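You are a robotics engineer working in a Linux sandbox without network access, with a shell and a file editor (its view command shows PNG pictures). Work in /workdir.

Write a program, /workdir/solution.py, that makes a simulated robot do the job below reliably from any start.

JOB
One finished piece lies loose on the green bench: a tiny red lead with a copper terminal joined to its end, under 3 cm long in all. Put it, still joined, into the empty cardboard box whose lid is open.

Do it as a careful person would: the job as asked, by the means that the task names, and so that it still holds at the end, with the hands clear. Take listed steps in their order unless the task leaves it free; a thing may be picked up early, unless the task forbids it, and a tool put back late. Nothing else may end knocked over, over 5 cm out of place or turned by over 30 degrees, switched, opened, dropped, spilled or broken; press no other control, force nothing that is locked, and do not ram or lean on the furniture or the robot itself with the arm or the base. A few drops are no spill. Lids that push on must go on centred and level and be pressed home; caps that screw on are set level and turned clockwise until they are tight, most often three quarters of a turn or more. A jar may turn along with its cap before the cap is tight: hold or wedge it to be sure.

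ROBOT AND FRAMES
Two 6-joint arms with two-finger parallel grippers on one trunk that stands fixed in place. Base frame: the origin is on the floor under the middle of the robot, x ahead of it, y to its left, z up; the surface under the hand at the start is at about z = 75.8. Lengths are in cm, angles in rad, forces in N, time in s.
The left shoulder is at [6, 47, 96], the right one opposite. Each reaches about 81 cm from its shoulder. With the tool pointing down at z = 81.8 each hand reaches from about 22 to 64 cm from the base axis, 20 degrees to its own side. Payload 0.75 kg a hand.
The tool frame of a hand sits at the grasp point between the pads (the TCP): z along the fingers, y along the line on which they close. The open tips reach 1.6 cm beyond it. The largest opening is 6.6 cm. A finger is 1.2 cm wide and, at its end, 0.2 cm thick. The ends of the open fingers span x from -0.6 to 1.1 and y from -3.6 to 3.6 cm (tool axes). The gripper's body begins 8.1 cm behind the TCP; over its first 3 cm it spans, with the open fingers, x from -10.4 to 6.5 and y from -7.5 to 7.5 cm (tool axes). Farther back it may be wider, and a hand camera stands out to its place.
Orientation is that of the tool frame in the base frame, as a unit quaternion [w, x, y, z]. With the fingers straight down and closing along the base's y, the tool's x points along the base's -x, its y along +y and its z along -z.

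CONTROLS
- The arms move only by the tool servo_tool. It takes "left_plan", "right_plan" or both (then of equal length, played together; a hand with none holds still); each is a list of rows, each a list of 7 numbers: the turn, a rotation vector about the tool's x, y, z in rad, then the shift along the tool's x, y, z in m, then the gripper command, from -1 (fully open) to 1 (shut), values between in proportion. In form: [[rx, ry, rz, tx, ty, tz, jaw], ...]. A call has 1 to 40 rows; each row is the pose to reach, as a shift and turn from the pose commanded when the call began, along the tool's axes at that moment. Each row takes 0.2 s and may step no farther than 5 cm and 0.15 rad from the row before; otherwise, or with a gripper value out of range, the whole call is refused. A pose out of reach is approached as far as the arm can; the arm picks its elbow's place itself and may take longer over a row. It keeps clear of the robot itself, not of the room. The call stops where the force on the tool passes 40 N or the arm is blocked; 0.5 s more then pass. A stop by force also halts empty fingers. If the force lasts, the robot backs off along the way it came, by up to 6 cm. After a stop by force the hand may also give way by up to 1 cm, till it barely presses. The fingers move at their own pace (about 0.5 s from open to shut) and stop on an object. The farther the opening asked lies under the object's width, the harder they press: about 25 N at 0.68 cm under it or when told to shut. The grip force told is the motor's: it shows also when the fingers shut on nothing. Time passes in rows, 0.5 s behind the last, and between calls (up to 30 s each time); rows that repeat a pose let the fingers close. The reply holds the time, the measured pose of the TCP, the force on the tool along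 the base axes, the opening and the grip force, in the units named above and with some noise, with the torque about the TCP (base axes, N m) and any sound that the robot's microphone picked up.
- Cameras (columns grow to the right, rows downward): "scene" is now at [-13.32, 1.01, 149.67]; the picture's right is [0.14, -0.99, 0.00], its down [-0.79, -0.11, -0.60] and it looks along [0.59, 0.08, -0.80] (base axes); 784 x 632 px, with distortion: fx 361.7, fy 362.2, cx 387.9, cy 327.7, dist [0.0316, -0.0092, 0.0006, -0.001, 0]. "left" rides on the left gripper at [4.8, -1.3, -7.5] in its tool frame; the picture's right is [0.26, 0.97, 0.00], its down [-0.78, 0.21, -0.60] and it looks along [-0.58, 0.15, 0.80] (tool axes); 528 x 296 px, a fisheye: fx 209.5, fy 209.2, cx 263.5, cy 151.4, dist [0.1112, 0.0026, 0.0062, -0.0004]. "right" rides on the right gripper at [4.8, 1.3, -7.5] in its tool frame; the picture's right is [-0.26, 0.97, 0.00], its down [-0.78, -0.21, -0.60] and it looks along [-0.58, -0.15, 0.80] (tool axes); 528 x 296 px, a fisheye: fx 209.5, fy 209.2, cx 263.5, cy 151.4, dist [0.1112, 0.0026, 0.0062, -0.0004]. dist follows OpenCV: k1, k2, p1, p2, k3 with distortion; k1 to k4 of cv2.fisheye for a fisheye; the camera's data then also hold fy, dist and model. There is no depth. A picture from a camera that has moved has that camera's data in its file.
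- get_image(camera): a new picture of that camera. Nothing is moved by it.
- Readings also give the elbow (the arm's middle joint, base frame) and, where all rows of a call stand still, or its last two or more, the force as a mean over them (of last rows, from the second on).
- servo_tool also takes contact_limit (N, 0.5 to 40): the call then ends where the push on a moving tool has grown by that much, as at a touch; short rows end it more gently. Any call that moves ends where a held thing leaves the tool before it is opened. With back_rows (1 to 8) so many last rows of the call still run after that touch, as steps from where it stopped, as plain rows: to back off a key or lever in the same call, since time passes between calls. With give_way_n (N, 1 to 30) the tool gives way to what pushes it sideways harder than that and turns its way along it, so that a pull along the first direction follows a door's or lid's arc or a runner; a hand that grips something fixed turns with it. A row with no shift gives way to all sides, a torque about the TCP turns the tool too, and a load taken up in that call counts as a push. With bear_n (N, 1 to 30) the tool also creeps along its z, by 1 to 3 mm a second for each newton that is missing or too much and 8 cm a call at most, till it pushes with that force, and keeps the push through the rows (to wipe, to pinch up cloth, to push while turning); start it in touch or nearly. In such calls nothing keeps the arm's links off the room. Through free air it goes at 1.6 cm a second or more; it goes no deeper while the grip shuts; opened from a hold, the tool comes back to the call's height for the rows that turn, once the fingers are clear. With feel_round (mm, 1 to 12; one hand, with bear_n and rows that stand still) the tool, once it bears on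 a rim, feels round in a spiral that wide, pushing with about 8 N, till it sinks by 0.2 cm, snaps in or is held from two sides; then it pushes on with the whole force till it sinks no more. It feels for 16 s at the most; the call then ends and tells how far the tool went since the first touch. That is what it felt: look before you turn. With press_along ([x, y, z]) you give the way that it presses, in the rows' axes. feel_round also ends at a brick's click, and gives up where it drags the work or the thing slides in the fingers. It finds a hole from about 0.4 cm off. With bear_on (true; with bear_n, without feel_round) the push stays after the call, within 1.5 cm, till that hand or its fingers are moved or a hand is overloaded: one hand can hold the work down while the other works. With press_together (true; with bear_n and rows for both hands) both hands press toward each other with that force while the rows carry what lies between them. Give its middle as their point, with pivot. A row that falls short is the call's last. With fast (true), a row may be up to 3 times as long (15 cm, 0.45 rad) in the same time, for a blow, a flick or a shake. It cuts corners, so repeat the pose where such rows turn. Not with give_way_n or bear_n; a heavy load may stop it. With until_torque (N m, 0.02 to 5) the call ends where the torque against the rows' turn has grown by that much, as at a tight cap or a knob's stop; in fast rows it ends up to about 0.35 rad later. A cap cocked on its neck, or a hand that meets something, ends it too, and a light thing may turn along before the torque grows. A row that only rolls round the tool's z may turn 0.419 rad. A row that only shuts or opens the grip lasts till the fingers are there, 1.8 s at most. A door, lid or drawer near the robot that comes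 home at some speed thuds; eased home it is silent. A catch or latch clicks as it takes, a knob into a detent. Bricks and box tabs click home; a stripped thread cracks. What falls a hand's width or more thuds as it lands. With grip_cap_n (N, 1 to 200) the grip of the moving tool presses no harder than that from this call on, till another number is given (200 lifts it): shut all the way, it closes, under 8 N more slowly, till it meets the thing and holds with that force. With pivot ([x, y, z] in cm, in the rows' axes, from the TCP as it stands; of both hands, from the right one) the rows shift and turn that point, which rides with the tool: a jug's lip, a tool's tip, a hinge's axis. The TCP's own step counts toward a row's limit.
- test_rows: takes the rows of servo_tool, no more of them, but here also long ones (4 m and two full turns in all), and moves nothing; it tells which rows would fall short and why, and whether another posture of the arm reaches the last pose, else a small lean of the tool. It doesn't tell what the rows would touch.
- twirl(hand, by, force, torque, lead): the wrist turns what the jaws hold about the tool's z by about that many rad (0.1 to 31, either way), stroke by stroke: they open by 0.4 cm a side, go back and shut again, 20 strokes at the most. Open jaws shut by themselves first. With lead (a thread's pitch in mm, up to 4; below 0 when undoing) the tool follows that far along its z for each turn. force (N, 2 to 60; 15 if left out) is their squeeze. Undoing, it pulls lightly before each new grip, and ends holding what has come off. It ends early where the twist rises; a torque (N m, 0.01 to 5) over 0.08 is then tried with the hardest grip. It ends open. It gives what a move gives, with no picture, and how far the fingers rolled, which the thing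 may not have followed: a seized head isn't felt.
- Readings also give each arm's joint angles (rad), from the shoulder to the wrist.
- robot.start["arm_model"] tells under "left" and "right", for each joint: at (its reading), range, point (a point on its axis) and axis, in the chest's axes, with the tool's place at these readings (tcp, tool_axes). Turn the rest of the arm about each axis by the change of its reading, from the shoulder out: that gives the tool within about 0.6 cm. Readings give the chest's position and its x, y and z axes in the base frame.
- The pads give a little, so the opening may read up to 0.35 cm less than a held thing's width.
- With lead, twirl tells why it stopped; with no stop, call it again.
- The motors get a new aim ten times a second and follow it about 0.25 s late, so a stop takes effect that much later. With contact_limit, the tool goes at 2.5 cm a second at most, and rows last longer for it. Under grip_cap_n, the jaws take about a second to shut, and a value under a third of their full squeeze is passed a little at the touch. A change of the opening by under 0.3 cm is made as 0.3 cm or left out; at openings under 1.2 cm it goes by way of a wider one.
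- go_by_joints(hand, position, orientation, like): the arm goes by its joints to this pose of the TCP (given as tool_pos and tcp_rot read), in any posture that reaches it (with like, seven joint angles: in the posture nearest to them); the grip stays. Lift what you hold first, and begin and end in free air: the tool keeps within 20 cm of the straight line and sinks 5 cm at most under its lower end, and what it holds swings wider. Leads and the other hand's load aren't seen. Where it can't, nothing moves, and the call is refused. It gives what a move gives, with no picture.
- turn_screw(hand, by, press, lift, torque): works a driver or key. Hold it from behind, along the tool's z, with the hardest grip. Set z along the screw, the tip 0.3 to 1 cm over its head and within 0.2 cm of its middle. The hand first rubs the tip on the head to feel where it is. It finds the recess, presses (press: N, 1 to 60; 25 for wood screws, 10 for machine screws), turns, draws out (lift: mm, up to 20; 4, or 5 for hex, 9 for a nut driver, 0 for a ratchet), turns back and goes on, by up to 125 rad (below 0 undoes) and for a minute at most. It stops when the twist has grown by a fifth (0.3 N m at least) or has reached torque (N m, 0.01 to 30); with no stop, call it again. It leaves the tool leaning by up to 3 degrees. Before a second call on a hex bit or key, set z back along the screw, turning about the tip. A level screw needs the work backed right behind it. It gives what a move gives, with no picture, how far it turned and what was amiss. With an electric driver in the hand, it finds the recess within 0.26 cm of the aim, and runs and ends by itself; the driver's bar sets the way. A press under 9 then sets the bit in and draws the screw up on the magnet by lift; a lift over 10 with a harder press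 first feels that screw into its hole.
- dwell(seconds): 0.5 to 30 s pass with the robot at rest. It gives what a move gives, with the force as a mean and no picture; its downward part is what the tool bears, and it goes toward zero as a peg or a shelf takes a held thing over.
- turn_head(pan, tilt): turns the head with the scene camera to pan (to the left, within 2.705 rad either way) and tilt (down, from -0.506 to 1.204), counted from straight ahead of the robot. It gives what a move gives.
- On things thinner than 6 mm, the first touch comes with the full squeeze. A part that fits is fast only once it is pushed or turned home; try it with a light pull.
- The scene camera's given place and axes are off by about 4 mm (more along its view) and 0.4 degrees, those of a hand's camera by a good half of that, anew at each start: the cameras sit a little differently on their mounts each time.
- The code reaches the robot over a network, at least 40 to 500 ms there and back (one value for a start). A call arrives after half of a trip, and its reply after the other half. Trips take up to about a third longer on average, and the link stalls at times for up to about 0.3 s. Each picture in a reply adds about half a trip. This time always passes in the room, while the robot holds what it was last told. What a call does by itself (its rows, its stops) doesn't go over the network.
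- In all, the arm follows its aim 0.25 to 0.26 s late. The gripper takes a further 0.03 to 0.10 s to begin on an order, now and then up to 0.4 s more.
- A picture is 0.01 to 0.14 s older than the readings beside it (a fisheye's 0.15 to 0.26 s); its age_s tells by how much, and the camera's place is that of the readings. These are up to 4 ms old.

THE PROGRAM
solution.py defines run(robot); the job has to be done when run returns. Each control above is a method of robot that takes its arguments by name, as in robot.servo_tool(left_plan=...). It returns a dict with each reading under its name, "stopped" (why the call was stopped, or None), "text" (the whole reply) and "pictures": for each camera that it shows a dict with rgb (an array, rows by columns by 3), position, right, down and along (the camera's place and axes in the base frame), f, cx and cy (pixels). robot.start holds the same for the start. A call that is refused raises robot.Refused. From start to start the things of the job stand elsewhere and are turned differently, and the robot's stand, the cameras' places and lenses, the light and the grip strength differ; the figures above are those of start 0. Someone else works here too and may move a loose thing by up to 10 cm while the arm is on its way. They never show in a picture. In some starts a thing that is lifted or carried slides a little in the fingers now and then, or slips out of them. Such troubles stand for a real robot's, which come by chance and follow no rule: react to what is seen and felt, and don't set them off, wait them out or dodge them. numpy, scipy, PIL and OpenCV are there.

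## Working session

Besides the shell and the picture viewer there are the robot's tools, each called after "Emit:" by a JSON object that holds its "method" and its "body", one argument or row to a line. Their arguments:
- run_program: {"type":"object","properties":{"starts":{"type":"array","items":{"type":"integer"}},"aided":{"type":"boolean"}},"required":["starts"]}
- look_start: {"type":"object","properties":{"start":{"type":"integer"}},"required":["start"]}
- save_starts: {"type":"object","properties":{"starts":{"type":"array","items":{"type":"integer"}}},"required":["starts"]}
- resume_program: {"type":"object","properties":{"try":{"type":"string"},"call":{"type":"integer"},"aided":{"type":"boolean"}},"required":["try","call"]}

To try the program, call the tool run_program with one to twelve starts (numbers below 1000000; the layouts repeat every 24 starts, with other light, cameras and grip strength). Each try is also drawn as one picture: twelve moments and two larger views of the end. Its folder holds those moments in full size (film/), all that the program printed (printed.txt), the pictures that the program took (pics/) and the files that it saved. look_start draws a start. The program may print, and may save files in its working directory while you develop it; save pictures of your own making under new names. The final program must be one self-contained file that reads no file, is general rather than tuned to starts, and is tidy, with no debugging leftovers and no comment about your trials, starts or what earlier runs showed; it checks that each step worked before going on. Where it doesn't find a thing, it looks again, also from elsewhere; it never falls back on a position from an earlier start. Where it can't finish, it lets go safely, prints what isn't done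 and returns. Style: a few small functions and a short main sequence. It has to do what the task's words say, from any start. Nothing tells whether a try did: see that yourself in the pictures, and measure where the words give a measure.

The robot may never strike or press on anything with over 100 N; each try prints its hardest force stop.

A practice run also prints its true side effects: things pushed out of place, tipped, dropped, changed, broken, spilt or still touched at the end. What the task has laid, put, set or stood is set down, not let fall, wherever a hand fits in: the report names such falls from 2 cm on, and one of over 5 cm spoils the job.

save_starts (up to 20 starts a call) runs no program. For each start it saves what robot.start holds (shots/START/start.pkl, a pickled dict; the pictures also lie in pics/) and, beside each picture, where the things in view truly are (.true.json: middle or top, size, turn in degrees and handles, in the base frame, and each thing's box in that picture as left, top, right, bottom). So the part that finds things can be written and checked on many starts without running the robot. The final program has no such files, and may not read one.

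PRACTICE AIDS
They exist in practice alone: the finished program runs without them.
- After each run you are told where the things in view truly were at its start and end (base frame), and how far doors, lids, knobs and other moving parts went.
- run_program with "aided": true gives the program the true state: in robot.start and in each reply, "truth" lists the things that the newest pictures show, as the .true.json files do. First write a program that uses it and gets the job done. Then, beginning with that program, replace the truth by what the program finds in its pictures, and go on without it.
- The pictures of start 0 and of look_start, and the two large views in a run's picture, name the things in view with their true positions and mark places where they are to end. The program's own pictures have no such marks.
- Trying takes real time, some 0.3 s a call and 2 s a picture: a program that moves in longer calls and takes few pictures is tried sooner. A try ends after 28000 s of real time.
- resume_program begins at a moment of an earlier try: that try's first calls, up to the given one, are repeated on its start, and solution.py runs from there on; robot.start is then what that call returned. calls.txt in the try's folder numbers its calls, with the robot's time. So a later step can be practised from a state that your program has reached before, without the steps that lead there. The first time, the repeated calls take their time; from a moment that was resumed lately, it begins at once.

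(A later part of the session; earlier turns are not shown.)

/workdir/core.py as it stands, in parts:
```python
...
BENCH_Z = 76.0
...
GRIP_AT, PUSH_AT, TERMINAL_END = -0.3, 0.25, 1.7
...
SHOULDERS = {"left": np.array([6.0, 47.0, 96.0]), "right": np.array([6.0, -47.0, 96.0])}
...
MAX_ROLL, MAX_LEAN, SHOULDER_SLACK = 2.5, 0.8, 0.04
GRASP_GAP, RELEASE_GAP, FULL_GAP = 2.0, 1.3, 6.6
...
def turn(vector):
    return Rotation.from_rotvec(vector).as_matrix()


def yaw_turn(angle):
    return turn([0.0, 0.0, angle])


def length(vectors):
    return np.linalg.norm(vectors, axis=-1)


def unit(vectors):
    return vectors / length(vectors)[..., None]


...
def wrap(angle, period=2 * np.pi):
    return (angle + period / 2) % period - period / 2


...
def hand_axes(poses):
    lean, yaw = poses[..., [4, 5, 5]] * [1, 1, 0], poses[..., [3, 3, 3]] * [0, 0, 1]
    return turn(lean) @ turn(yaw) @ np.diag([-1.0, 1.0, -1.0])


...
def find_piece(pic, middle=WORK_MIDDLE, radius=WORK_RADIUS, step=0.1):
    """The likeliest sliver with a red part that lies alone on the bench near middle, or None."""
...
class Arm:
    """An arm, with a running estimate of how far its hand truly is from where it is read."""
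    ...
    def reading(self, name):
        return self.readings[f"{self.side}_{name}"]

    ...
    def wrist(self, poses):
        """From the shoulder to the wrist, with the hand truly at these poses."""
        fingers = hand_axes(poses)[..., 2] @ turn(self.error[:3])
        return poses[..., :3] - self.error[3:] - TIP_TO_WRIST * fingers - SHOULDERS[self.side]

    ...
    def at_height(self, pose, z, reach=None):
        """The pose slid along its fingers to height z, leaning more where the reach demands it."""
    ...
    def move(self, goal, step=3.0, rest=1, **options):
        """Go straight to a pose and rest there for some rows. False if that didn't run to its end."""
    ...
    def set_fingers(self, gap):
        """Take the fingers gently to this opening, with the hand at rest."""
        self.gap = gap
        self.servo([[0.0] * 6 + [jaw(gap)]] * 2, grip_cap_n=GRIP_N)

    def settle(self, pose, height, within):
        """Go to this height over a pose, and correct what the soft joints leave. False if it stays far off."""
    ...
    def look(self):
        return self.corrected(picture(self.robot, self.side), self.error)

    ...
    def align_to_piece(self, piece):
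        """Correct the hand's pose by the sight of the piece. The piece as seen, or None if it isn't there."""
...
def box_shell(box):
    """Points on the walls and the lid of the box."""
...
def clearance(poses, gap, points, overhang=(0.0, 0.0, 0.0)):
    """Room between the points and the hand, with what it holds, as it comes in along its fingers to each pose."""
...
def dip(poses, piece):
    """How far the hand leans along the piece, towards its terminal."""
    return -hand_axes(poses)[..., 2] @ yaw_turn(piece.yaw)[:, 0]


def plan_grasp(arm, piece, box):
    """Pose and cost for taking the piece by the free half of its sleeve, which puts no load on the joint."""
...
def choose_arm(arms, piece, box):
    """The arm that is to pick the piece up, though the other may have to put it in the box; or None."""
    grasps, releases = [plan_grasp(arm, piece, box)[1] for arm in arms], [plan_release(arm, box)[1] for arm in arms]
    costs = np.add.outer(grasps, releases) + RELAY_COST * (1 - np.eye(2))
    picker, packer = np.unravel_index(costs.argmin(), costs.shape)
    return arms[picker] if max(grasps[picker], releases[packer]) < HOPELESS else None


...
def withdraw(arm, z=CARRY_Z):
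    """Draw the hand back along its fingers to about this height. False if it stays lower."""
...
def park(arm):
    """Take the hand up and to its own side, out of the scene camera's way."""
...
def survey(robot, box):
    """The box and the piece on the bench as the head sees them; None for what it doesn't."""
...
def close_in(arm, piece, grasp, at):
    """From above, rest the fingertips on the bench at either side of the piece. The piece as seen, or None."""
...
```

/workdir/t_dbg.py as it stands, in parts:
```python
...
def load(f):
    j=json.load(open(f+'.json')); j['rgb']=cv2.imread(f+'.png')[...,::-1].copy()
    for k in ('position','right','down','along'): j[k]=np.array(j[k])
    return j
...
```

```bash
cd /workdir && cat > t7.py <<'E'
import glob,re,numpy as np,sys
np.set_printoptions(suppress=True,precision=2)
for d in sorted(sum([glob.glob(f'runs/{r}_*') for r in sys.argv[1:]],[])):
    L=open(d+'/trace.txt').read().split('\n')
    for i,l in enumerate(L):
        if ' close_in(' in l and not l.rstrip().endswith('None') and '0.25)' not in l:
            m=[x for x in L[:i] if 'move_bear_n' in x][-1]
            goal=np.array(re.search(r', \[(.*?)\]',m).group(1).split(),float); off=np.array(re.search(r'off \[(.*?)\]',m).group(1).split(),float)
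            tb=[x for x in L[:i] if 'touch_bench' in x][-1]; al=[x for x in L[:i] if 'align_to_piece' in x][-1]
            e=lambda s:np.array(re.search(r'err \[.*?\] \[(.*?)\]',s).group(1).split(),float)
            p0=(goal+off)[:3]+e(tb)-e(al); F=re.search(r'F \[(.*?)\]',m).group(1)
            yaw=np.radians(float(re.findall(r'yaw (-?\d+)',l)[-1])); A=np.array([[np.cos(yaw),np.sin(yaw),0],[-np.sin(yaw),np.cos(yaw),0],[0,0,1]])
            S=[x for x in L[i:i+14] if 'set_fingers' in x][:5]
            if len(S)<5: continue
            P=[np.array(re.search(r'at \[(.*?)\]',x).group(1).split(),float)[:3] for x in S]
            print(d[5:].ljust(13),'along',np.array([(A@(p-p0))[0] for p in P[:4]]),'side',np.array([(A@(p-p0))[1] for p in P[:4]]),'z %.2f'%(P[3]-p0)[2],' '.join(x.split('gap ')[-1] for x in S[:4]),'POP' if any('SOUND' in x for x in L[i:i+14]) else '')
E
python t7.py 026 027 028 029; python - <<'E'
import pickle
L=pickle.load(open('/workdir/runs/029_start236/log.pkl','rb'))
print([x for x in L[4][3] if 'joined' in x['name']])
E
```

```text
026_start10   along [-0.02 -0.03 -0.04 -0.08] side [-0.1  -0.14 -0.14 -0.14] z -0.02 1.29/0.1 0.96/0.0 0.41/2.6 0.33/8.5 
026_start12   along [-0.12 -0.17 -0.35 -0.35] side [ 0.11  0.27 -0.04 -0.06] z 0.01 1.37/1.8 0.84/2.1 0.47/0.2 0.32/8.4 
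026_start13   along [-0.07 -0.19 -0.22 -0.23] side [ 0.01  0.06 -0.03 -0.06] z -0.03 1.22/0.3 0.84/0.1 0.48/0.1 0.34/8.6 
026_start14   along [-0.11 -0.15 -0.25 -0.25] side [-0.04  0.05  0.18  0.09] z -0.03 1.33/2.0 1.08/1.1 0.61/0.3 0.32/7.7 
026_start15   along [-0.19 -0.21 -0.23 -0.29] side [-0.15 -0.15 -0.16 -0.14] z -0.04 1.22/0.0 0.85/0.0 0.36/0.1 0.27/8.6 
026_start17   along [ 0.02  0.02 -0.02 -0.03] side [-0.09 -0.12 -0.1  -0.13] z -0.03 1.19/0.0 0.79/0.0 0.43/0.0 0.36/8.4 
026_start19   along [-0.1  -0.1  -0.2  -0.21] side [ 0.   -0.11  0.05  0.06] z -0.02 1.37/2.2 0.89/3.7 0.55/0.2 0.33/8.1 
026_start21   along [-0.01 -0.03 -0.04 -0.13] side [0.27 0.4  0.34 0.16] z -0.02 1.45/3.2 1.2/6.1 0.55/1.9 0.35/10.9 
026_start22   along [-0.12 -0.18 -0.19 -0.2 ] side [-0.11 -0.14 -0.15 -0.16] z 0.01 1.43/0.4 1.36/0.1 0.55/0.1 0.34/8.3 
026_start3    along [-0.03 -0.07 -0.15 -0.18] side [-0.04 -0.06  0.03  0.02] z -0.02 1.44/3.0 1.0/3.1 0.48/1.3 0.28/8.7 
026_start4    along [-0.   -0.01 -0.03 -0.03] side [-0.06 -0.01 -0.04 -0.07] z -0.04 1.38/0.1 0.88/0.3 0.49/0.0 0.35/9.5 
026_start7    along [-0.    0.02  0.08  0.05] side [-0.03 -0.01  0.05  0.02] z 0.01 1.44/0.3 0.78/1.2 0.44/0.0 0.33/8.3 
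027_start116  along [-0.04 -0.1  -0.14 -0.23] side [0.09 0.   0.01 0.02] z -0.01 1.42/0.0 1.33/0.0 0.52/0.0 0.26/8.5 
027_start116  along [-0.01  0.02 -0.   -0.02] side [-0.14 -0.26 -0.25 -0.29] z 0.00 1.39/0.1 0.78/0.8 0.43/0.1 0.35/8.2 
027_start140  along [-0.02 -0.06 -0.1  -0.27] side [ 0.1   0.24  0.25 -0.13] z -0.09 1.44/0.1 0.75/0.1 0.57/0.8 0.0/8.9 POP
027_start20   along [-0.04 -0.23 -0.24 -0.24] side [ 0.11  0.02 -0.08 -0.08] z -0.08 1.46/0.0 0.8/0.1 0.5/0.1 0.28/9.9 
027_start30   along [-0.05 -0.07 -0.07 -0.06] side [0.16 0.21 0.19 0.15] z -0.00 1.45/3.5 0.95/3.1 0.41/1.0 0.36/7.4 
027_start33   along [-0.05 -0.07 -0.1  -0.16] side [0.12 0.12 0.12 0.15] z -0.01 1.3/2.7 1.03/1.5 0.48/1.5 0.29/7.9 
027_start44   along [-0.05 -0.07 -0.19 -0.22] side [0.14 0.23 0.15 0.1 ] z -0.08 1.41/0.2 0.8/0.5 0.34/0.0 0.27/7.8 
027_start54   along [ 0.02 -0.01 -0.    0.01] side [0.17 0.23 0.21 0.02] z -0.04 1.48/5.3 1.22/6.0 0.67/4.7 0.33/8.4 
027_start57   along [-0.07 -0.08 -0.12 -0.11] side [0.13 0.15 0.15 0.16] z 0.01 1.33/2.0 1.07/2.3 0.59/0.2 0.0/7.8 POP
027_start68   along [-0.12 -0.19 -0.21 -0.25] side [0.1  0.18 0.09 0.19] z -0.00 1.47/0.0 0.94/0.4 0.45/0.1 0.27/9.2 
027_start78   along [-0.05 -0.06 -0.07 -0.07] side [0.12 0.14 0.17 0.17] z -0.01 1.4/4.5 1.24/5.1 0.62/4.8 0.62/4.8 
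027_start78   along [-0.04 -0.05 -0.03  0.05] side [0.22 0.34 0.29 0.22] z -0.01 1.4/2.8 0.92/4.0 0.48/1.9 0.36/8.5 
027_start81   along [-0.06 -0.09 -0.1  -0.2 ] side [-0.01  0.05 -0.    0.13] z 0.01 1.4/3.4 0.97/3.6 0.35/1.8 0.27/9.9 
027_start92   along [-0.11 -0.13 -0.18 -0.23] side [0.2  0.25 0.16 0.17] z -0.03 1.21/0.3 0.8/0.2 0.44/0.1 0.27/8.5 
028_start105  along [-0.01  0.01  0.01 -0.11] side [ 0.05  0.11  0.12 -0.04] z -0.11 1.4/1.3 1.12/1.9 0.7/1.9 0.34/8.5 
028_start129  along [-0.08 -0.09 -0.12 -0.14] side [0.2  0.26 0.19 0.19] z -0.02 1.36/0.4 0.86/0.7 0.51/0.1 0.27/8.7 
028_start140  along [-0.02 -0.01 -0.07 -0.1 ] side [0.2  0.47 0.53 0.51] z -0.01 1.44/0.1 0.78/0.2 0.42/0.1 0.27/9.1 
028_start153  along [-0.07 -0.12 -0.13 -0.15] side [0.22 0.23 0.35 0.35] z -0.01 1.41/0.4 1.07/0.0 0.59/0.6 0.26/9.6 
028_start164  along [0.09 0.13 0.15 0.2 ] side [0.31 0.52 0.54 0.36] z -0.01 1.33/0.7 0.88/1.4 0.45/1.1 0.28/7.8 
028_start188  along [-0.06 -0.05 -0.12 -0.13] side [0.12 0.15 0.08 0.07] z -0.16 1.22/0.2 0.85/0.4 0.53/0.2 0.28/8.3 
028_start57   along [-0.11 -0.11 -0.11 -0.15] side [-0.09 -0.1  -0.12 -0.22] z -0.07 1.22/0.5 0.85/0.0 0.55/0.6 0.33/8.9 
029_start116  along [-0.01 -0.01  0.01  0.01] side [ 0.06  0.06  0.01 -0.02] z -0.06 1.48/3.4 1.04/3.1 0.58/2.3 0.35/8.3 
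029_start129  along [-0.02 -0.1  -0.14 -0.26] side [-0.07 -0.14 -0.12 -0.01] z 0.01 1.36/0.3 1.09/2.4 0.59/0.7 0.27/8.1 
029_start153  along [-0.02 -0.04 -0.1  -0.12] side [0.1  0.11 0.19 0.21] z 0.01 1.41/3.2 0.93/2.1 0.48/0.4 0.22/9.3 
029_start164  along [0.02 0.04 0.04 0.07] side [0.34 0.38 0.29 0.27] z 0.02 1.23/0.9 0.88/0.6 0.42/0.3 0.28/7.5 
029_start188  along [-0.1  -0.11 -0.14 -0.16] side [ 0.05  0.08 -0.   -0.03] z -0.09 1.27/0.8 0.94/1.2 0.48/0.5 0.28/8.4 
029_start212  along [-0.01 -0.05  0.03  0.06] side [0.25 0.38 0.4  0.36] z -0.08 1.39/2.4 1.04/3.8 0.57/1.6 0.27/9.8 
029_start236  along [0.08 0.09 0.14 0.14] side [0.38 0.51 0.63 0.59] z -0.03 1.28/1.4 0.99/1.4 0.46/1.7 0.29/9.8 POP
029_start260  along [0.13 0.21 0.23 0.25] side [0.13 0.23 0.24 0.21] z -0.04 1.22/0.8 0.88/1.0 0.41/0.9 0.27/8.9 
[{'name': 'joined copper terminal', 'centre': [43.8, -1.4, 76.3], 'size': [0.5, 0.3, 1.1], 'yaw': -45.0, 'tilt': 87, 'foot_top_z': [76.0, 76.5]}, {'name': 'joined red lead', 'centre': [44.7, -2.1, 76.2], 'size': [0.3, 0.5, 1.8], 'yaw': -45.0, 'tilt': 87, 'foot_top_z': [76.0, 76.4]}]
```

```bash
cd /workdir && cat > exp5_tail.py <<'E'


# ================================================================ easing experiment
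import pickle
np.set_printoptions(suppress=True, precision=2, linewidth=200)
class _Proxy:
    def __init__(s, r): s.r = r; s.start = r.start; s.Refused = r.Refused; s.sounds = []; s.truth = {}; s.touches = 0; s.texts = []
    def __getattr__(s, n):
        def call(**k):
            r = getattr(s.r, n)(**k)
            if 'truth' in r: s.truth = {x['name'].split()[-1]: x for x in r['truth'] or []}
            if r.get('heard'): s.sounds.append(r['heard'])
            if r.get('stopped'): s.sounds.append('STOP ' + r['stopped'][30:60])
            s.touches += 'bear_n' in k
            if 'bear_n' in k: s.texts.append(r['text'])
            return r
        return call
    def take(s):
        x, s.sounds = s.sounds, []
        return ','.join(x) or '-'
    def state(s):
        return [(s.truth[n]['tilt'], s.truth[n]['yaw'], s.truth[n]['centre']) if n in s.truth else None for n in ('terminal', 'lead')]

def ease(arm, f):
    pose, shoulder = arm.pose(), SHOULDERS[arm.side]
    swing = f * SHOULDER_SLACK * unit(np.cross(arm.wrist(pose), [0, 0, 1]))
    return arm.move(np.r_[shoulder + turn(swing) @ (pose[:3] - shoulder), pose[3], pose[4:] + swing[:2]], rest=0)

def run(robot):
    robot = _Proxy(robot)
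    arms = [Arm(robot, side) for side in SHOULDERS]
    rng = np.random.default_rng(int(abs(robot.start['left_tool_pos'][0] * 1000 + robot.start['right_tool_pos'][1] * 100)) + SEED)
    log = []; lines = []; k = 0
    try:
      for attempt in range(5):
        for arm in arms: park(arm)
        box, piece = survey(robot, None)
        if not piece: lines.append('lost'); return
        arm = choose_arm(arms, piece, box)
        arm.gap = GRASP_GAP
        for height in (17, 11.0, 7.5):
            grasp, _ = plan_grasp(arm, piece, box)
            piece = arm.settle(grasp, height, 1.0) and arm.align_to_piece(piece)
            if not piece: lines.append('moved'); break
        while piece and k < CYCLES:
            f, closer, skew, dp, side = CHOOSE(rng, k)
            arm.gap = GRASP_GAP
            piece = find_piece(arm.look(), piece.place, 5, 0.04)
            if not piece: lines.append('unseen'); break
            if piece.place[0] < 28: lines.append('near edge'); return
            grasp, _ = plan_grasp(arm, piece, box)
            dirn = yaw_turn(piece.yaw)
            trial = grasp.copy(); trial[3] += skew
            trial[4:] = dp * dirn[:2, 1] + side * dirn[:2, 0]
            if length(arm.wrist(trial)) < 58 and clearance(trial[None], 2, box_shell(box))[0] > 1.8: grasp = trial
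            robot.touches = 0
            arm.settle(grasp, 4.0, 1.0)
            piece = arm.align_to_piece(piece)
            seen = piece and close_in(arm, piece, grasp, GRIP_AT)
            if not seen: lines.append('close_in failed after %d touches' % robot.touches); break
            pose = arm.pose(); ax = hand_axes(pose); A = yaw_turn(seen.yaw); off = (pose[:3] - seen.place) @ A
            s0, st0 = robot.take(), robot.state()
            F0 = arm.reading('force')[2]
            if f: ease(arm, f)
            d1 = (arm.pose() - pose)[:3] @ A; F1 = arm.reading('force')[2]
            fr = []
            for g in closer:
                arm.set_fingers(g); fr.append('%.2f/%.1f' % (arm.reading('finger_gap'), arm.reading('grasp_force')))
            d2 = (arm.pose() - pose)[:3] @ A
            s1 = robot.take()
            withdraw(arm, BENCH_Z + 3)
            p2 = arm.look(); s2, st2 = robot.take(), robot.state()
            for _ in range(2):
                if arm.pose()[2] > BENCH_Z + 0.9: arm.move(arm.at_height(pose, BENCH_Z + 0.6), step=1.0)
            arm.set_fingers(RELEASE_GAP)
            s3 = robot.take(); arm.gap = GRASP_GAP
            withdraw(arm, BENCH_Z + 5)
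            lines.append('%d f%.2f %s n%d at %.2f/%.2f sk %.0f dip %.0f side %.0f F %.0f>%.0f ease %s close %s %s tilt %s>%s bend %s z %s |%s|%s|%s|%s' % (k, f, arm.side[0], robot.touches, off[0], off[1], np.degrees(wrap(pose[3] - piece.yaw, np.pi)), np.degrees(dip(pose, seen)), np.degrees(ax[2, 1]), F0, F1, d1, d2, ' '.join(fr[:-1]), st0[1] and st0[1][0], st2[1] and st2[1][0], (st2[0][0] - st2[1][0], st2[0][1] - st2[1][1]) if all(st2) else None, (st2[0] or st2[1] or [0, 0, [0, 0, 0]])[2][2], s0, s1, s2, s3))
            k += 1; log.append((lines[-1], p2))
            snd = [x for x in ','.join((s0, s1, s2, s3)).replace(' ', '').split(',') if x in ('pop', 'snap')]
            if snd[-1:] == ['pop']: return
        if k == CYCLES: return
    finally:
        pickle.dump(log, open('log.pkl', 'wb')); open('lines.txt', 'w').write('\n'.join(lines) + '\n'); print(k, 'cycles')
        open('texts.txt', 'w').write('\n\n'.join(robot.texts[:2]))
E
cat > plan5.py <<'E'
SEED, CYCLES = 1, 9
def CHOOSE(rng, k):
    return (0, 0.3, 0.55)[k % 3], (1.3, 0.88, 0.46, 0, 0), rng.uniform(-0.1, 0.1), rng.uniform(0.07, 0.17), rng.uniform(-0.08, 0.08)
E
cat core.py exp5_tail.py plan5.py > solution.py && python -c "import solution"
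```

```text
(no output)
```

Emit:
{"method": "run_program", "body": {
  "starts": [24,30,35,14,17],
  "aided": true
}}

```text
start 24: the program ran to its end; ended at 520 s after 410 calls; force stops 0; side effects: none; picture: runs/030_start24/film.png
truly, at the start (base frame, cm): packing box middle [42.7, 19.5, 79.2], turned -12.0 degrees; packing box lid middle [45.6, 33.5, 86.4], turned to 150.0 degrees (shut 0.0, open 150.0); parts scale tare button middle [58.4, 5.5, 77.9], slid to -0.0 (shut 0.0, open 0.2); parts scoop middle [66.0, -15.0, 77.6], turned 0.0 degrees; power bank middle [35.5, 37.0, 77.1], turned -98.0 degrees; earphone cord middle [46.1, 36.2, 76.1]; used blue glove middle [46.7, 47.0, 81.3]
truly, at the end (base frame, cm): joined copper terminal middle [34.3, -5.7, 76.2], turned 76.0 degrees; packing box middle [42.7, 19.5, 79.2], turned -12.0 degrees; joined red lead middle [35.4, -5.8, 76.2], turned 76.0 degrees; parts scoop middle [66.0, -15.0, 77.6], turned 0.0 degrees; parts scale middle [67.0, 11.0, 76.9], turned -90.0 degrees; packing box lid middle [45.6, 33.5, 86.4], turned to 150.0 degrees (shut 0.0, open 150.0); power bank middle [35.5, 37.0, 77.1], turned -98.0 degrees
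truly, parts that move: packing box lid turns from 0 (shut) to 150 (open) degrees: 150 at the start, 150 to 150 on the way, 150 at the end; parts scale tare button slides from 0 (shut) to 2 (open) mm: -0 at the start, -0 to -0 on the way, -0 at the end
9 cycles

start 30: the program ran to its end; ended at 347 s after 239 calls; force stops 0; side effects: none; picture: runs/030_start30/film.png
truly, at the start (base frame, cm): packing box middle [53.0, 1.9, 79.2], turned -35.0 degrees; packing box lid middle [61.1, 13.6, 86.4], turned to 150.0 degrees (shut 0.0, open 150.0); parts scoop middle [57.3, -36.1, 77.6], turned -45.0 degrees
truly, at the end (base frame, cm): joined copper terminal middle [43.7, -4.7, 76.2], turned 49.0 degrees; packing box middle [53.0, 1.9, 79.2], turned -35.0 degrees; joined red lead middle [44.6, -5.3, 76.2], turned 49.0 degrees; parts scale tare button middle [66.4, -16.2, 77.9], slid to -0.0 (shut 0.0, open 0.2); packing box lid middle [61.1, 13.6, 86.4], turned to 150.0 degrees (shut 0.0, open 150.0); parts scoop middle [57.3, -36.1, 77.6], turned -45.0 degrees; parts scale middle [76.4, -18.4, 76.9], turned -135.0 degrees; power bank middle [72.5, 22.3, 77.1], turned -143.0 degrees; earphone cord middle [79.4, 14.2, 76.1]
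truly, parts that move: packing box lid turns from 0 (shut) to 150 (open) degrees: 150 at the start, 150 to 150 on the way, 150 at the end; parts scale tare button slides from 0 (shut) to 2 (open) mm: -0 at the start, -0 to -0 on the way, -0 at the end
9 cycles

start 35: the program ran to its end; ended at 184 s after 180 calls; force stops 0; side effects: lead was pushed out of place; lead came off; lead was dropped, not set down; terminal was dropped, not set down; picture: runs/030_start35/film.png
truly, at the start (base frame, cm): joined copper terminal middle [32.0, -15.0, 76.3], turned 0.0 degrees; packing box middle [34.4, 13.2, 79.2], turned -88.0 degrees; packing box lid middle [48.7, 13.6, 86.4], turned to 150.0 degrees (shut 0.0, open 150.0); joined red lead middle [33.1, -14.9, 76.2], turned 0.0 degrees; power bank middle [30.5, 27.0, 77.1], turned -98.0 degrees; earphone cord middle [41.1, 26.2, 76.1]; parts scale tare button middle [53.4, -4.5, 77.9], slid to -0.0 (shut 0.0, open 0.2); used blue glove middle [41.7, 37.0, 81.3]; teal scrap pail middle [41.4, 37.4, 81.3], turned -90.0 degrees; parts scoop middle [61.0, -25.0, 77.6], turned 0.0 degrees; earphone middle [34.3, 36.2, 76.7], turned -85.0 degrees; parts scale middle [62.0, 1.0, 76.9], turned -90.0 degrees; tea bottle cap middle [48.3, 50.7, 93.3], turned -162.0 degrees
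truly, at the end (base frame, cm): joined copper terminal middle [10.4, -16.9, 4.8], turned -45.0 degrees; packing box middle [34.4, 13.2, 79.2], turned -88.0 degrees; parts scale tare button middle [53.4, -4.5, 77.9], slid to -0.0 (shut 0.0, open 0.2); tea bottle cap middle [48.3, 50.7, 93.3], turned -162.0 degrees; parts scoop middle [61.0, -25.0, 77.6], turned 0.0 degrees; used blue glove middle [41.7, 37.0, 81.3]; packing box lid middle [48.7, 13.6, 86.4], turned to 150.0 degrees (shut 0.0, open 150.0); teal scrap pail middle [41.4, 37.4, 81.3], turned -90.0 degrees; earphone middle [34.3, 36.2, 76.7], turned -85.0 degrees; parts scale middle [62.0, 1.0, 76.9], turned -90.0 degrees; power bank middle [30.5, 27.0, 77.1], turned -98.0 degrees; phone middle [35.6, 49.8, 76.4], turned -102.0 degrees; tea bottle middle [48.3, 50.7, 85.0], turned -162.0 degrees; earphone cord middle [41.1, 26.2, 76.1]; nipper handle middle [32.9, 68.3, 76.5], turned to -0.0 degrees (shut 0.0, open 13.0)
truly, parts that move: packing box lid turns from 0 (shut) to 150 (open) degrees: 150 at the start, 150 to 150 on the way, 150 at the end; parts scale tare button slides from 0 (shut) to 2 (open) mm: -0 at the start, -0 to -0 on the way, -0 at the end; nipper handle turns from 0 (shut) to 13 (open) degrees: -0 at the start, -0 to -0 on the way, -0 at the end
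7 cycles

start 14: the program ran to its end; ended at 113 s after 81 calls; force stops 0; side effects: terminal on the floor; lead on the floor; picture: runs/030_start14/film.png
truly, at the start (base frame, cm): packing box middle [46.7, 12.2, 79.2], turned -13.0 degrees; packing box lid middle [49.9, 26.1, 86.4], turned to 150.0 degrees (shut 0.0, open 150.0); power bank middle [35.5, 37.0, 77.1], turned -98.0 degrees; earphone cord middle [46.1, 36.2, 76.1]; parts scale tare button middle [58.4, 5.5, 77.9], slid to -0.0 (shut 0.0, open 0.2); parts scoop middle [66.0, -15.0, 77.6], turned 0.0 degrees; used blue glove middle [46.7, 47.0, 81.3]; teal scrap pail middle [46.4, 47.4, 81.3], turned -90.0 degrees; earphone middle [39.3, 46.2, 76.7], turned -85.0 degrees
truly, at the end (base frame, cm): packing box middle [46.7, 12.2, 79.2], turned -13.0 degrees; power bank middle [35.5, 37.0, 77.1], turned -98.0 degrees; earphone middle [39.3, 46.2, 76.7], turned -85.0 degrees; used blue glove middle [46.7, 47.0, 81.3]; teal scrap pail middle [46.4, 47.4, 81.3], turned -90.0 degrees; packing box lid middle [49.9, 26.1, 86.4], turned to 150.0 degrees (shut 0.0, open 150.0); tea bottle cap middle [53.3, 60.7, 93.3], turned -162.0 degrees; earphone cord middle [46.1, 36.2, 76.1]; phone middle [40.6, 59.8, 76.4], turned -102.0 degrees; tea bottle middle [53.3, 60.7, 85.0], turned -162.0 degrees
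truly, parts that move: packing box lid turns from 0 (shut) to 150 (open) degrees: 150 at the start, 150 to 150 on the way, 150 at the end; parts scale tare button slides from 0 (shut) to 2 (open) mm: -0 at the start, -0 to -0 on the way, -0 at the end
2 cycles

start 17: the program ran to its end; ended at 218 s after 159 calls; force stops 0; side effects: lead came off; picture: runs/030_start17/film.png
truly, at the start (base frame, cm): packing box middle [36.6, 3.2, 79.2], turned -1.0 degrees; packing box lid middle [36.9, 17.5, 86.4], turned to 150.0 degrees (shut 0.0, open 150.0); parts scale tare button middle [58.4, -4.5, 77.9], slid to -0.0 (shut 0.0, open 0.2); parts scoop middle [66.0, -25.0, 77.6], turned 0.0 degrees; power bank middle [35.5, 27.0, 77.1], turned -98.0 degrees; earphone cord middle [46.1, 26.2, 76.1]; parts scale middle [67.0, 1.0, 76.9], turned -90.0 degrees
truly, at the end (base frame, cm): joined copper terminal middle [35.6, -15.0, 76.1], turned 97.0 degrees; packing box middle [36.6, 3.2, 79.2], turned -1.0 degrees; joined red lead middle [36.7, -14.8, 76.2], turned 77.0 degrees; parts scale tare button middle [58.4, -4.5, 77.9], slid to -0.0 (shut 0.0, open 0.2); parts scoop middle [66.0, -25.0, 77.6], turned 0.0 degrees; packing box lid middle [36.9, 17.5, 86.4], turned to 150.0 degrees (shut 0.0, open 150.0); parts scale middle [67.0, 1.0, 76.9], turned -90.0 degrees; tea bottle cap middle [53.3, 50.7, 93.3], turned -162.0 degrees; earphone middle [39.3, 36.2, 76.7], turned -85.0 degrees; used blue glove middle [46.7, 37.0, 81.3]; power bank middle [35.5, 27.0, 77.1], turned -98.0 degrees; teal scrap pail middle [46.4, 37.4, 81.3], turned -90.0 degrees; phone middle [40.6, 49.8, 76.4], turned -102.0 degrees; tea bottle middle [53.3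, 50.7, 85.0], turned -162.0 degrees; earphone jack middle [56.6, 20.0, 76.3], turned -90.0 degrees; earphone cord middle [46.1, 26.2, 76.1]
truly, parts that move: packing box lid turns from 0 (shut) to 150 (open) degrees: 150 at the start, 150 to 150 on the way, 150 at the end; parts scale tare button slides from 0 (shut) to 2 (open) mm: -0 at the start, -0 to -0 on the way, -0 at the end; nipper handle turns from 0 (shut) to 13 (open) degrees: -0 at the start, -0 to -0 on the way, -0 at the end
6 cycles
```

```bash
cd /workdir; for s in 24 30 35 14 17; do echo == $s; cat runs/030_start$s/lines.txt | cut -c1-230; done; head -30 runs/030_start17/texts.txt | cut -c1-400
```

```text
== 24
0 f0.00 l n1 at -0.23/-0.04 sk -4 dip 8 side -5 F 9>9 ease [0. 0. 0.] close [-0.2   0.04 -0.06] 1.43/1.7 0.94/3.1 0.48/0.1 0.27/8.3 tilt 87>106 bend (0, 1.0) z 79.1 |-|-|-|-
1 f0.30 l n3 at -0.36/-0.14 sk -2 dip 9 side -4 F 8>3 ease [-0.07  0.02  0.02] close [-0.19  0.13 -0.02] 1.28/0.1 0.95/0.0 0.39/1.4 0.36/6.3 tilt 87>89 bend (0, 2.0) z 79.3 |-|-|-|-
2 f0.55 l n3 at -0.20/-0.09 sk -1 dip 8 side -3 F 10>1 ease [-0.13  0.04  0.16] close [-0.19 -0.05 -0.01] 1.28/0.0 0.99/0.0 0.36/0.0 0.27/8.0 tilt 89>89 bend (0, 0.0) z 79.4 |-|-|-|-
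3 f0.00 l n5 at -0.23/-0.02 sk -3 dip 8 side -3 F 11>11 ease [0. 0. 0.] close [-0.26 -0.08 -0.04] 1.43/1.8 0.99/2.3 0.42/1.6 0.27/8.7 tilt 89>89 bend (0, 0.0) z 78.6 |-|-|-|-
4 f0.30 l n3 at -0.43/0.14 sk 1 dip 9 side -4 F 10>3 ease [-0.15  0.07  0.01] close [-0.27  0.12 -0.02] 1.28/0.0 0.95/0.2 0.54/0.0 0.27/8.1 tilt 89>90 bend (0, 0.0) z 79.2 |-|-|-|-
5 f0.55 l n5 at -0.46/0.13 sk -3 dip 9 side -4 F 8>1 ease [-0.14  0.07  0.03] close [-0.22  0.1   0.09] 1.28/0.2 0.95/0.1 0.41/0.1 0.27/8.3 tilt 89>89 bend (0, 0.0) z 79.2 |-|-|-|-
6 f0.00 l n1 at -0.33/0.02 sk -3 dip 9 side -4 F 9>9 ease [0. 0. 0.] close [-0.18  0.09 -0.04] 1.39/2.4 1.19/2.2 0.49/0.0 0.27/8.1 tilt 89>90 bend (0, 0.0) z 78.7 |-|-|-|-
7 f0.30 l n2 at -0.41/0.15 sk 1 dip 9 side -3 F 9>8 ease [-0.    0.01  0.01] close [-0.07  0.04 -0.  ] 1.46/0.0 0.94/1.9 0.42/0.1 0.27/8.0 tilt 89>90 bend (-1, 0.0) z 79.1 |-|-|-|-
8 f0.55 l n1 at -0.40/0.02 sk -1 dip 9 side -3 F 9>-1 ease [-0.03  0.    0.02] close [-0.11  0.04  0.03] 1.33/1.7 1.04/0.0 0.44/0.1 0.27/8.7 tilt 89>90 bend (0, 0.0) z 79.0 |-|-|-|-
== 30
0 f0.00 r n1 at -0.14/-0.10 sk 6 dip 5 side 2 F 10>10 ease [0. 0. 0.] close [-0.07  0.26 -0.04] 1.43/3.1 0.98/2.8 0.54/0.4 0.36/7.6 tilt 87>87 bend (0, 0.0) z 78.7 |-|-|-|-
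1 f0.30 r n1 at -0.22/0.01 sk 6 dip 5 side 2 F 8>4 ease [-0.01 -0.05  0.02] close [-0.04 -0.25  0.02] 1.26/0.1 0.91/0.1 0.55/0.2 0.35/7.8 tilt 87>87 bend (0, 0.0) z 79.0 |-|-|-|-
2 f0.55 r n1 at -0.25/-0.11 sk 4 dip 9 side 2 F 9>2 ease [-0.    0.01  0.01] close [-0.09  0.08  0.02] 1.19/0.1 1.39/0.1 0.58/0.1 0.28/7.4 tilt 89>89 bend (0, 0.0) z 79.1 |-|-|-|-
3 f0.00 r n1 at -0.31/-0.31 sk 6 dip 5 side 3 F 10>10 ease [0. 0. 0.] close [-0.01 -0.08 -0.02] 1.39/3.0 1.15/3.6 0.82/0.1 0.28/7.7 tilt 89>90 bend (0, 0.0) z 78.4 |-|-|-|-
4 f0.30 r n1 at -0.24/-0.13 sk 7 dip 5 side 4 F 10>4 ease [ 0.01 -0.04  0.01] close [ 0.03 -0.26 -0.04] 1.30/0.1 1.00/0.8 0.40/0.1 0.28/7.6 tilt 90>89 bend (0, 0.0) z 79.4 |-|-|-|-
5 f0.55 r n1 at -0.19/-0.24 sk 2 dip 5 side 4 F 9>1 ease [-0.03 -0.12  0.05] close [-0.26 -0.44  0.29] 1.26/0.0 0.94/0.0 0.41/0.0 0.00/12.9 tilt 89>89 bend (0, 0.0) z 76.2 |-|-|-|-
6 f0.00 r n1 at -0.37/-0.34 sk 6 dip 5 side 6 F 10>10 ease [0. 0. 0.] close [-0.1   0.04 -0.08] 1.46/3.1 1.09/2.8 0.64/1.7 0.28/7.4 tilt 89>90 bend (0, 0.0) z 78.6 |-|-|-|-
7 f0.30 r n1 at -0.40/-0.22 sk -4 dip 5 side 7 F 9>2 ease [-0.05 -0.13  0.03] close [-0.09 -0.21 -0.05] 1.30/0.1 0.98/0.1 0.37/0.4 0.28/8.2 tilt 89>90 bend (0, 0.0) z 79.5 |-|-|-|-
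8 f0.55 r n1 at -0.43/-0.25 sk -1 dip 5 side 7 F 9>1 ease [-0.05 -0.07  0.02] close [-0.11 -0.25  0.27] 1.28/0.2 0.96/0.0 0.46/0.1 0.00/11.4 tilt 89>89 bend (0, 0.0) z 76.2 |-|-|-|-
== 35
0 f0.00 r n1 at -0.29/-0.04 sk -2 dip 7 side 0 F 9>9 ease [0. 0. 0.] close [-0.06 -0.06  0.  ] 1.44/1.0 0.86/1.5 0.46/0.0 0.35/7.8 tilt 87>87 bend (0, -1.0) z 79.2 |-|-|-|-
1 f0.30 r n1 at -0.29/0.01 sk -2 dip 7 side -2 F 9>1 ease [-0.01  0.03  0.01] close [-0.09  0.11 -0.02] 1.31/0.0 1.02/0.1 0.45/0.1 0.35/8.0 tilt 87>88 bend (0, 0.0) z 79.1 |-|-|-|-
2 f0.55 r n1 at -0.32/0.14 sk -2 dip 7 side -4 F 8>-1 ease [0.   0.   0.02] close [-0.08  0.13  0.03] 1.34/0.0 0.94/0.0 0.53/0.0 0.35/8.8 tilt 87>87 bend (0, 0.0) z 79.0 |-|-|-|-
3 f0.00 r n1 at -0.24/0.12 sk -0 dip 4 side -0 F 8>8 ease [0. 0. 0.] close [-0.09 -0.22  0.01] 1.30/0.1 0.98/0.0 0.40/2.0 0.35/7.5 tilt 87>88 bend (0, 0.0) z 79.1 |-|-|-|-
4 f0.30 r n1 at -0.33/0.03 sk 5 dip 10 side 0 F 10>3 ease [-0.    0.04  0.02] close [-0.04  0.15  0.04] 1.38/0.3 0.94/0.0 0.51/0.1 0.35/8.8 tilt 87>87 bend (0, 0.0) z 79.2 |-|-|-|-
5 f0.55 r n1 at -0.40/-0.02 sk 3 dip 7 side 0 F 7>-2 ease [-0.01  0.12  0.04] close [-0.02  0.1   0.07] 1.36/0.2 0.98/0.1 0.40/2.0 0.35/8.0 tilt 87>89 bend (0, 1.0) z 79.0 |-|-|-|-
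6 f0.00 r n1 at -0.40/0.01 sk -2 dip 6 side -2 F 8>8 ease [0. 0. 0.] close [-0.07  0.06 -0.05] 1.31/0.8 1.02/0.5 0.46/0.8 0.00/14.2 tilt 87>None bend None z 4.8 |-|pop, thud, thud|-|-
== 14
0 f0.00 l n2 at -0.14/-0.13 sk -1 dip 9 side -4 F 10>10 ease [0. 0. 0.] close [-0.18  0.05 -0.06] 1.33/1.2 1.12/3.2 0.68/1.8 0.25/15.5 tilt 87>89 bend (0, 0.0) z 78.6 |-|-|-|-
1 f0.30 l n1 at -0.22/0.03 sk -2 dip 8 side -3 F 9>4 ease [-0.1  -0.03  0.02] close [-0.27 -0.07 -0.03] 1.44/0.1 0.97/2.2 0.43/0.0 0.00/17.8 tilt 87>None bend None z 0 |-|thud, thud|-|-
unseen
lost
== 17
0 f0.00 r n1 at -0.31/-0.04 sk 0 dip 6 side 3 F 8>8 ease [0. 0. 0.] close [-0.25 -0.13 -0.02] 1.40/1.3 0.79/1.1 0.58/0.0 0.36/8.1 tilt 87>87 bend (0, -1.0) z 79.4 |-|-|-|-
1 f0.30 r n1 at -0.27/-0.09 sk -1 dip 7 side 4 F 6>1 ease [-0.08 -0.1   0.05] close [-0.22 -0.19  0.1 ] 1.44/0.0 1.15/0.0 0.43/0.1 0.29/8.3 tilt 87>88 bend (0, -1.0) z 79.2 |-|-|-|-
2 f0.55 r n1 at -0.26/-0.01 sk 0 dip 5 side -4 F 8>-3 ease [0.   0.03 0.01] close [-0.04  0.07  0.1 ] 1.40/0.1 1.08/0.0 0.43/0.0 0.29/8.1 tilt 87>90 bend (0, 1.0) z 79.1 |-|-|-|-
3 f0.00 r n1 at -0.28/-0.11 sk 2 dip 7 side -0 F 8>8 ease [0. 0. 0.] close [-0.05 -0.26 -0.  ] 1.30/0.2 0.97/0.1 0.32/0.6 0.29/8.3 tilt 89>89 bend (0, 0.0) z 79.1 |-|-|-|-
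4 f0.30 r n1 at -0.18/-0.20 sk -3 dip 8 side 4 F 9>2 ease [0.01 0.01 0.  ] close [-0.03 -0.06  0.01] 1.40/0.0 1.12/0.0 0.50/0.0 0.29/8.4 tilt 89>90 bend (0, 0.0) z 79.1 |-|-|-|-
5 f0.55 r n1 at -0.41/-0.07 sk -2 dip 5 side 4 F 8>-0 ease [-0.03 -0.05  0.03] close [-0.19 -0.23  0.13] 1.37/0.0 1.04/0.0 0.50/0.0 0.29/8.4 tilt 89>90 bend (-2, 20.0) z 79.2 |-|-|-|pop
time: 27.9
left_tool_pos: [23.19, 40.98, 107.58]
left_tcp_rot: [-0.004, -0.001, 1.0, -0.006]
left_force: [4.1, -1.7, 1.5]
left_mean force: [3.64, -1.28, 0.39]
left_moment: [0.05, -0.06, 0.02]
left_finger_gap: 2.02
left_grasp_force: 0.1
left_joint angles: [0.323, -0.583, 0.0, 2.047, 0.014, 1.681, 0.326]
left_elbow: [-4.99, 50.7, 124.28]
right_tool_pos: [38.74, -15.19, 77.76]
right_tcp_rot: [0.031, 0.043, 0.998, 0.023]
right_force: [-11.3, -11.0, 8.4]
right_mean force: [-10.13, -9.38, 8.56]
right_moment: [0.18, -0.17, 0.0]
right_finger_gap: 2.12
right_grasp_force: 2.2
right_joint angles: [0.778, 0.592, 0.0, 1.705, -0.021, 0.77, 0.878]
right_elbow: [21.39, -31.8, 117.6]
right joints allow a turn about the tool's z of: [2.094, -3.84]
chest position: [-0.01, -0.01, 95.99]
chest axes: [[1.0, 0.0, 0.0002], [0.0, 1.0, 0.0001], [-0.0002, -0.0001, 1.0]]
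head pan, tilt: [0.0, 0.949]

time: 62.0
left_tool_pos: [23.13, 40.97, 107.65]
left_tcp_rot: [-0.002, -0.001, 1.0, -0.007]
left_force: [2.2, 0.6, 0.1]
left_mean force: [1.68, -0.78, -0.06]
left_moment: [-0.01, 0.02, 0.03]
```

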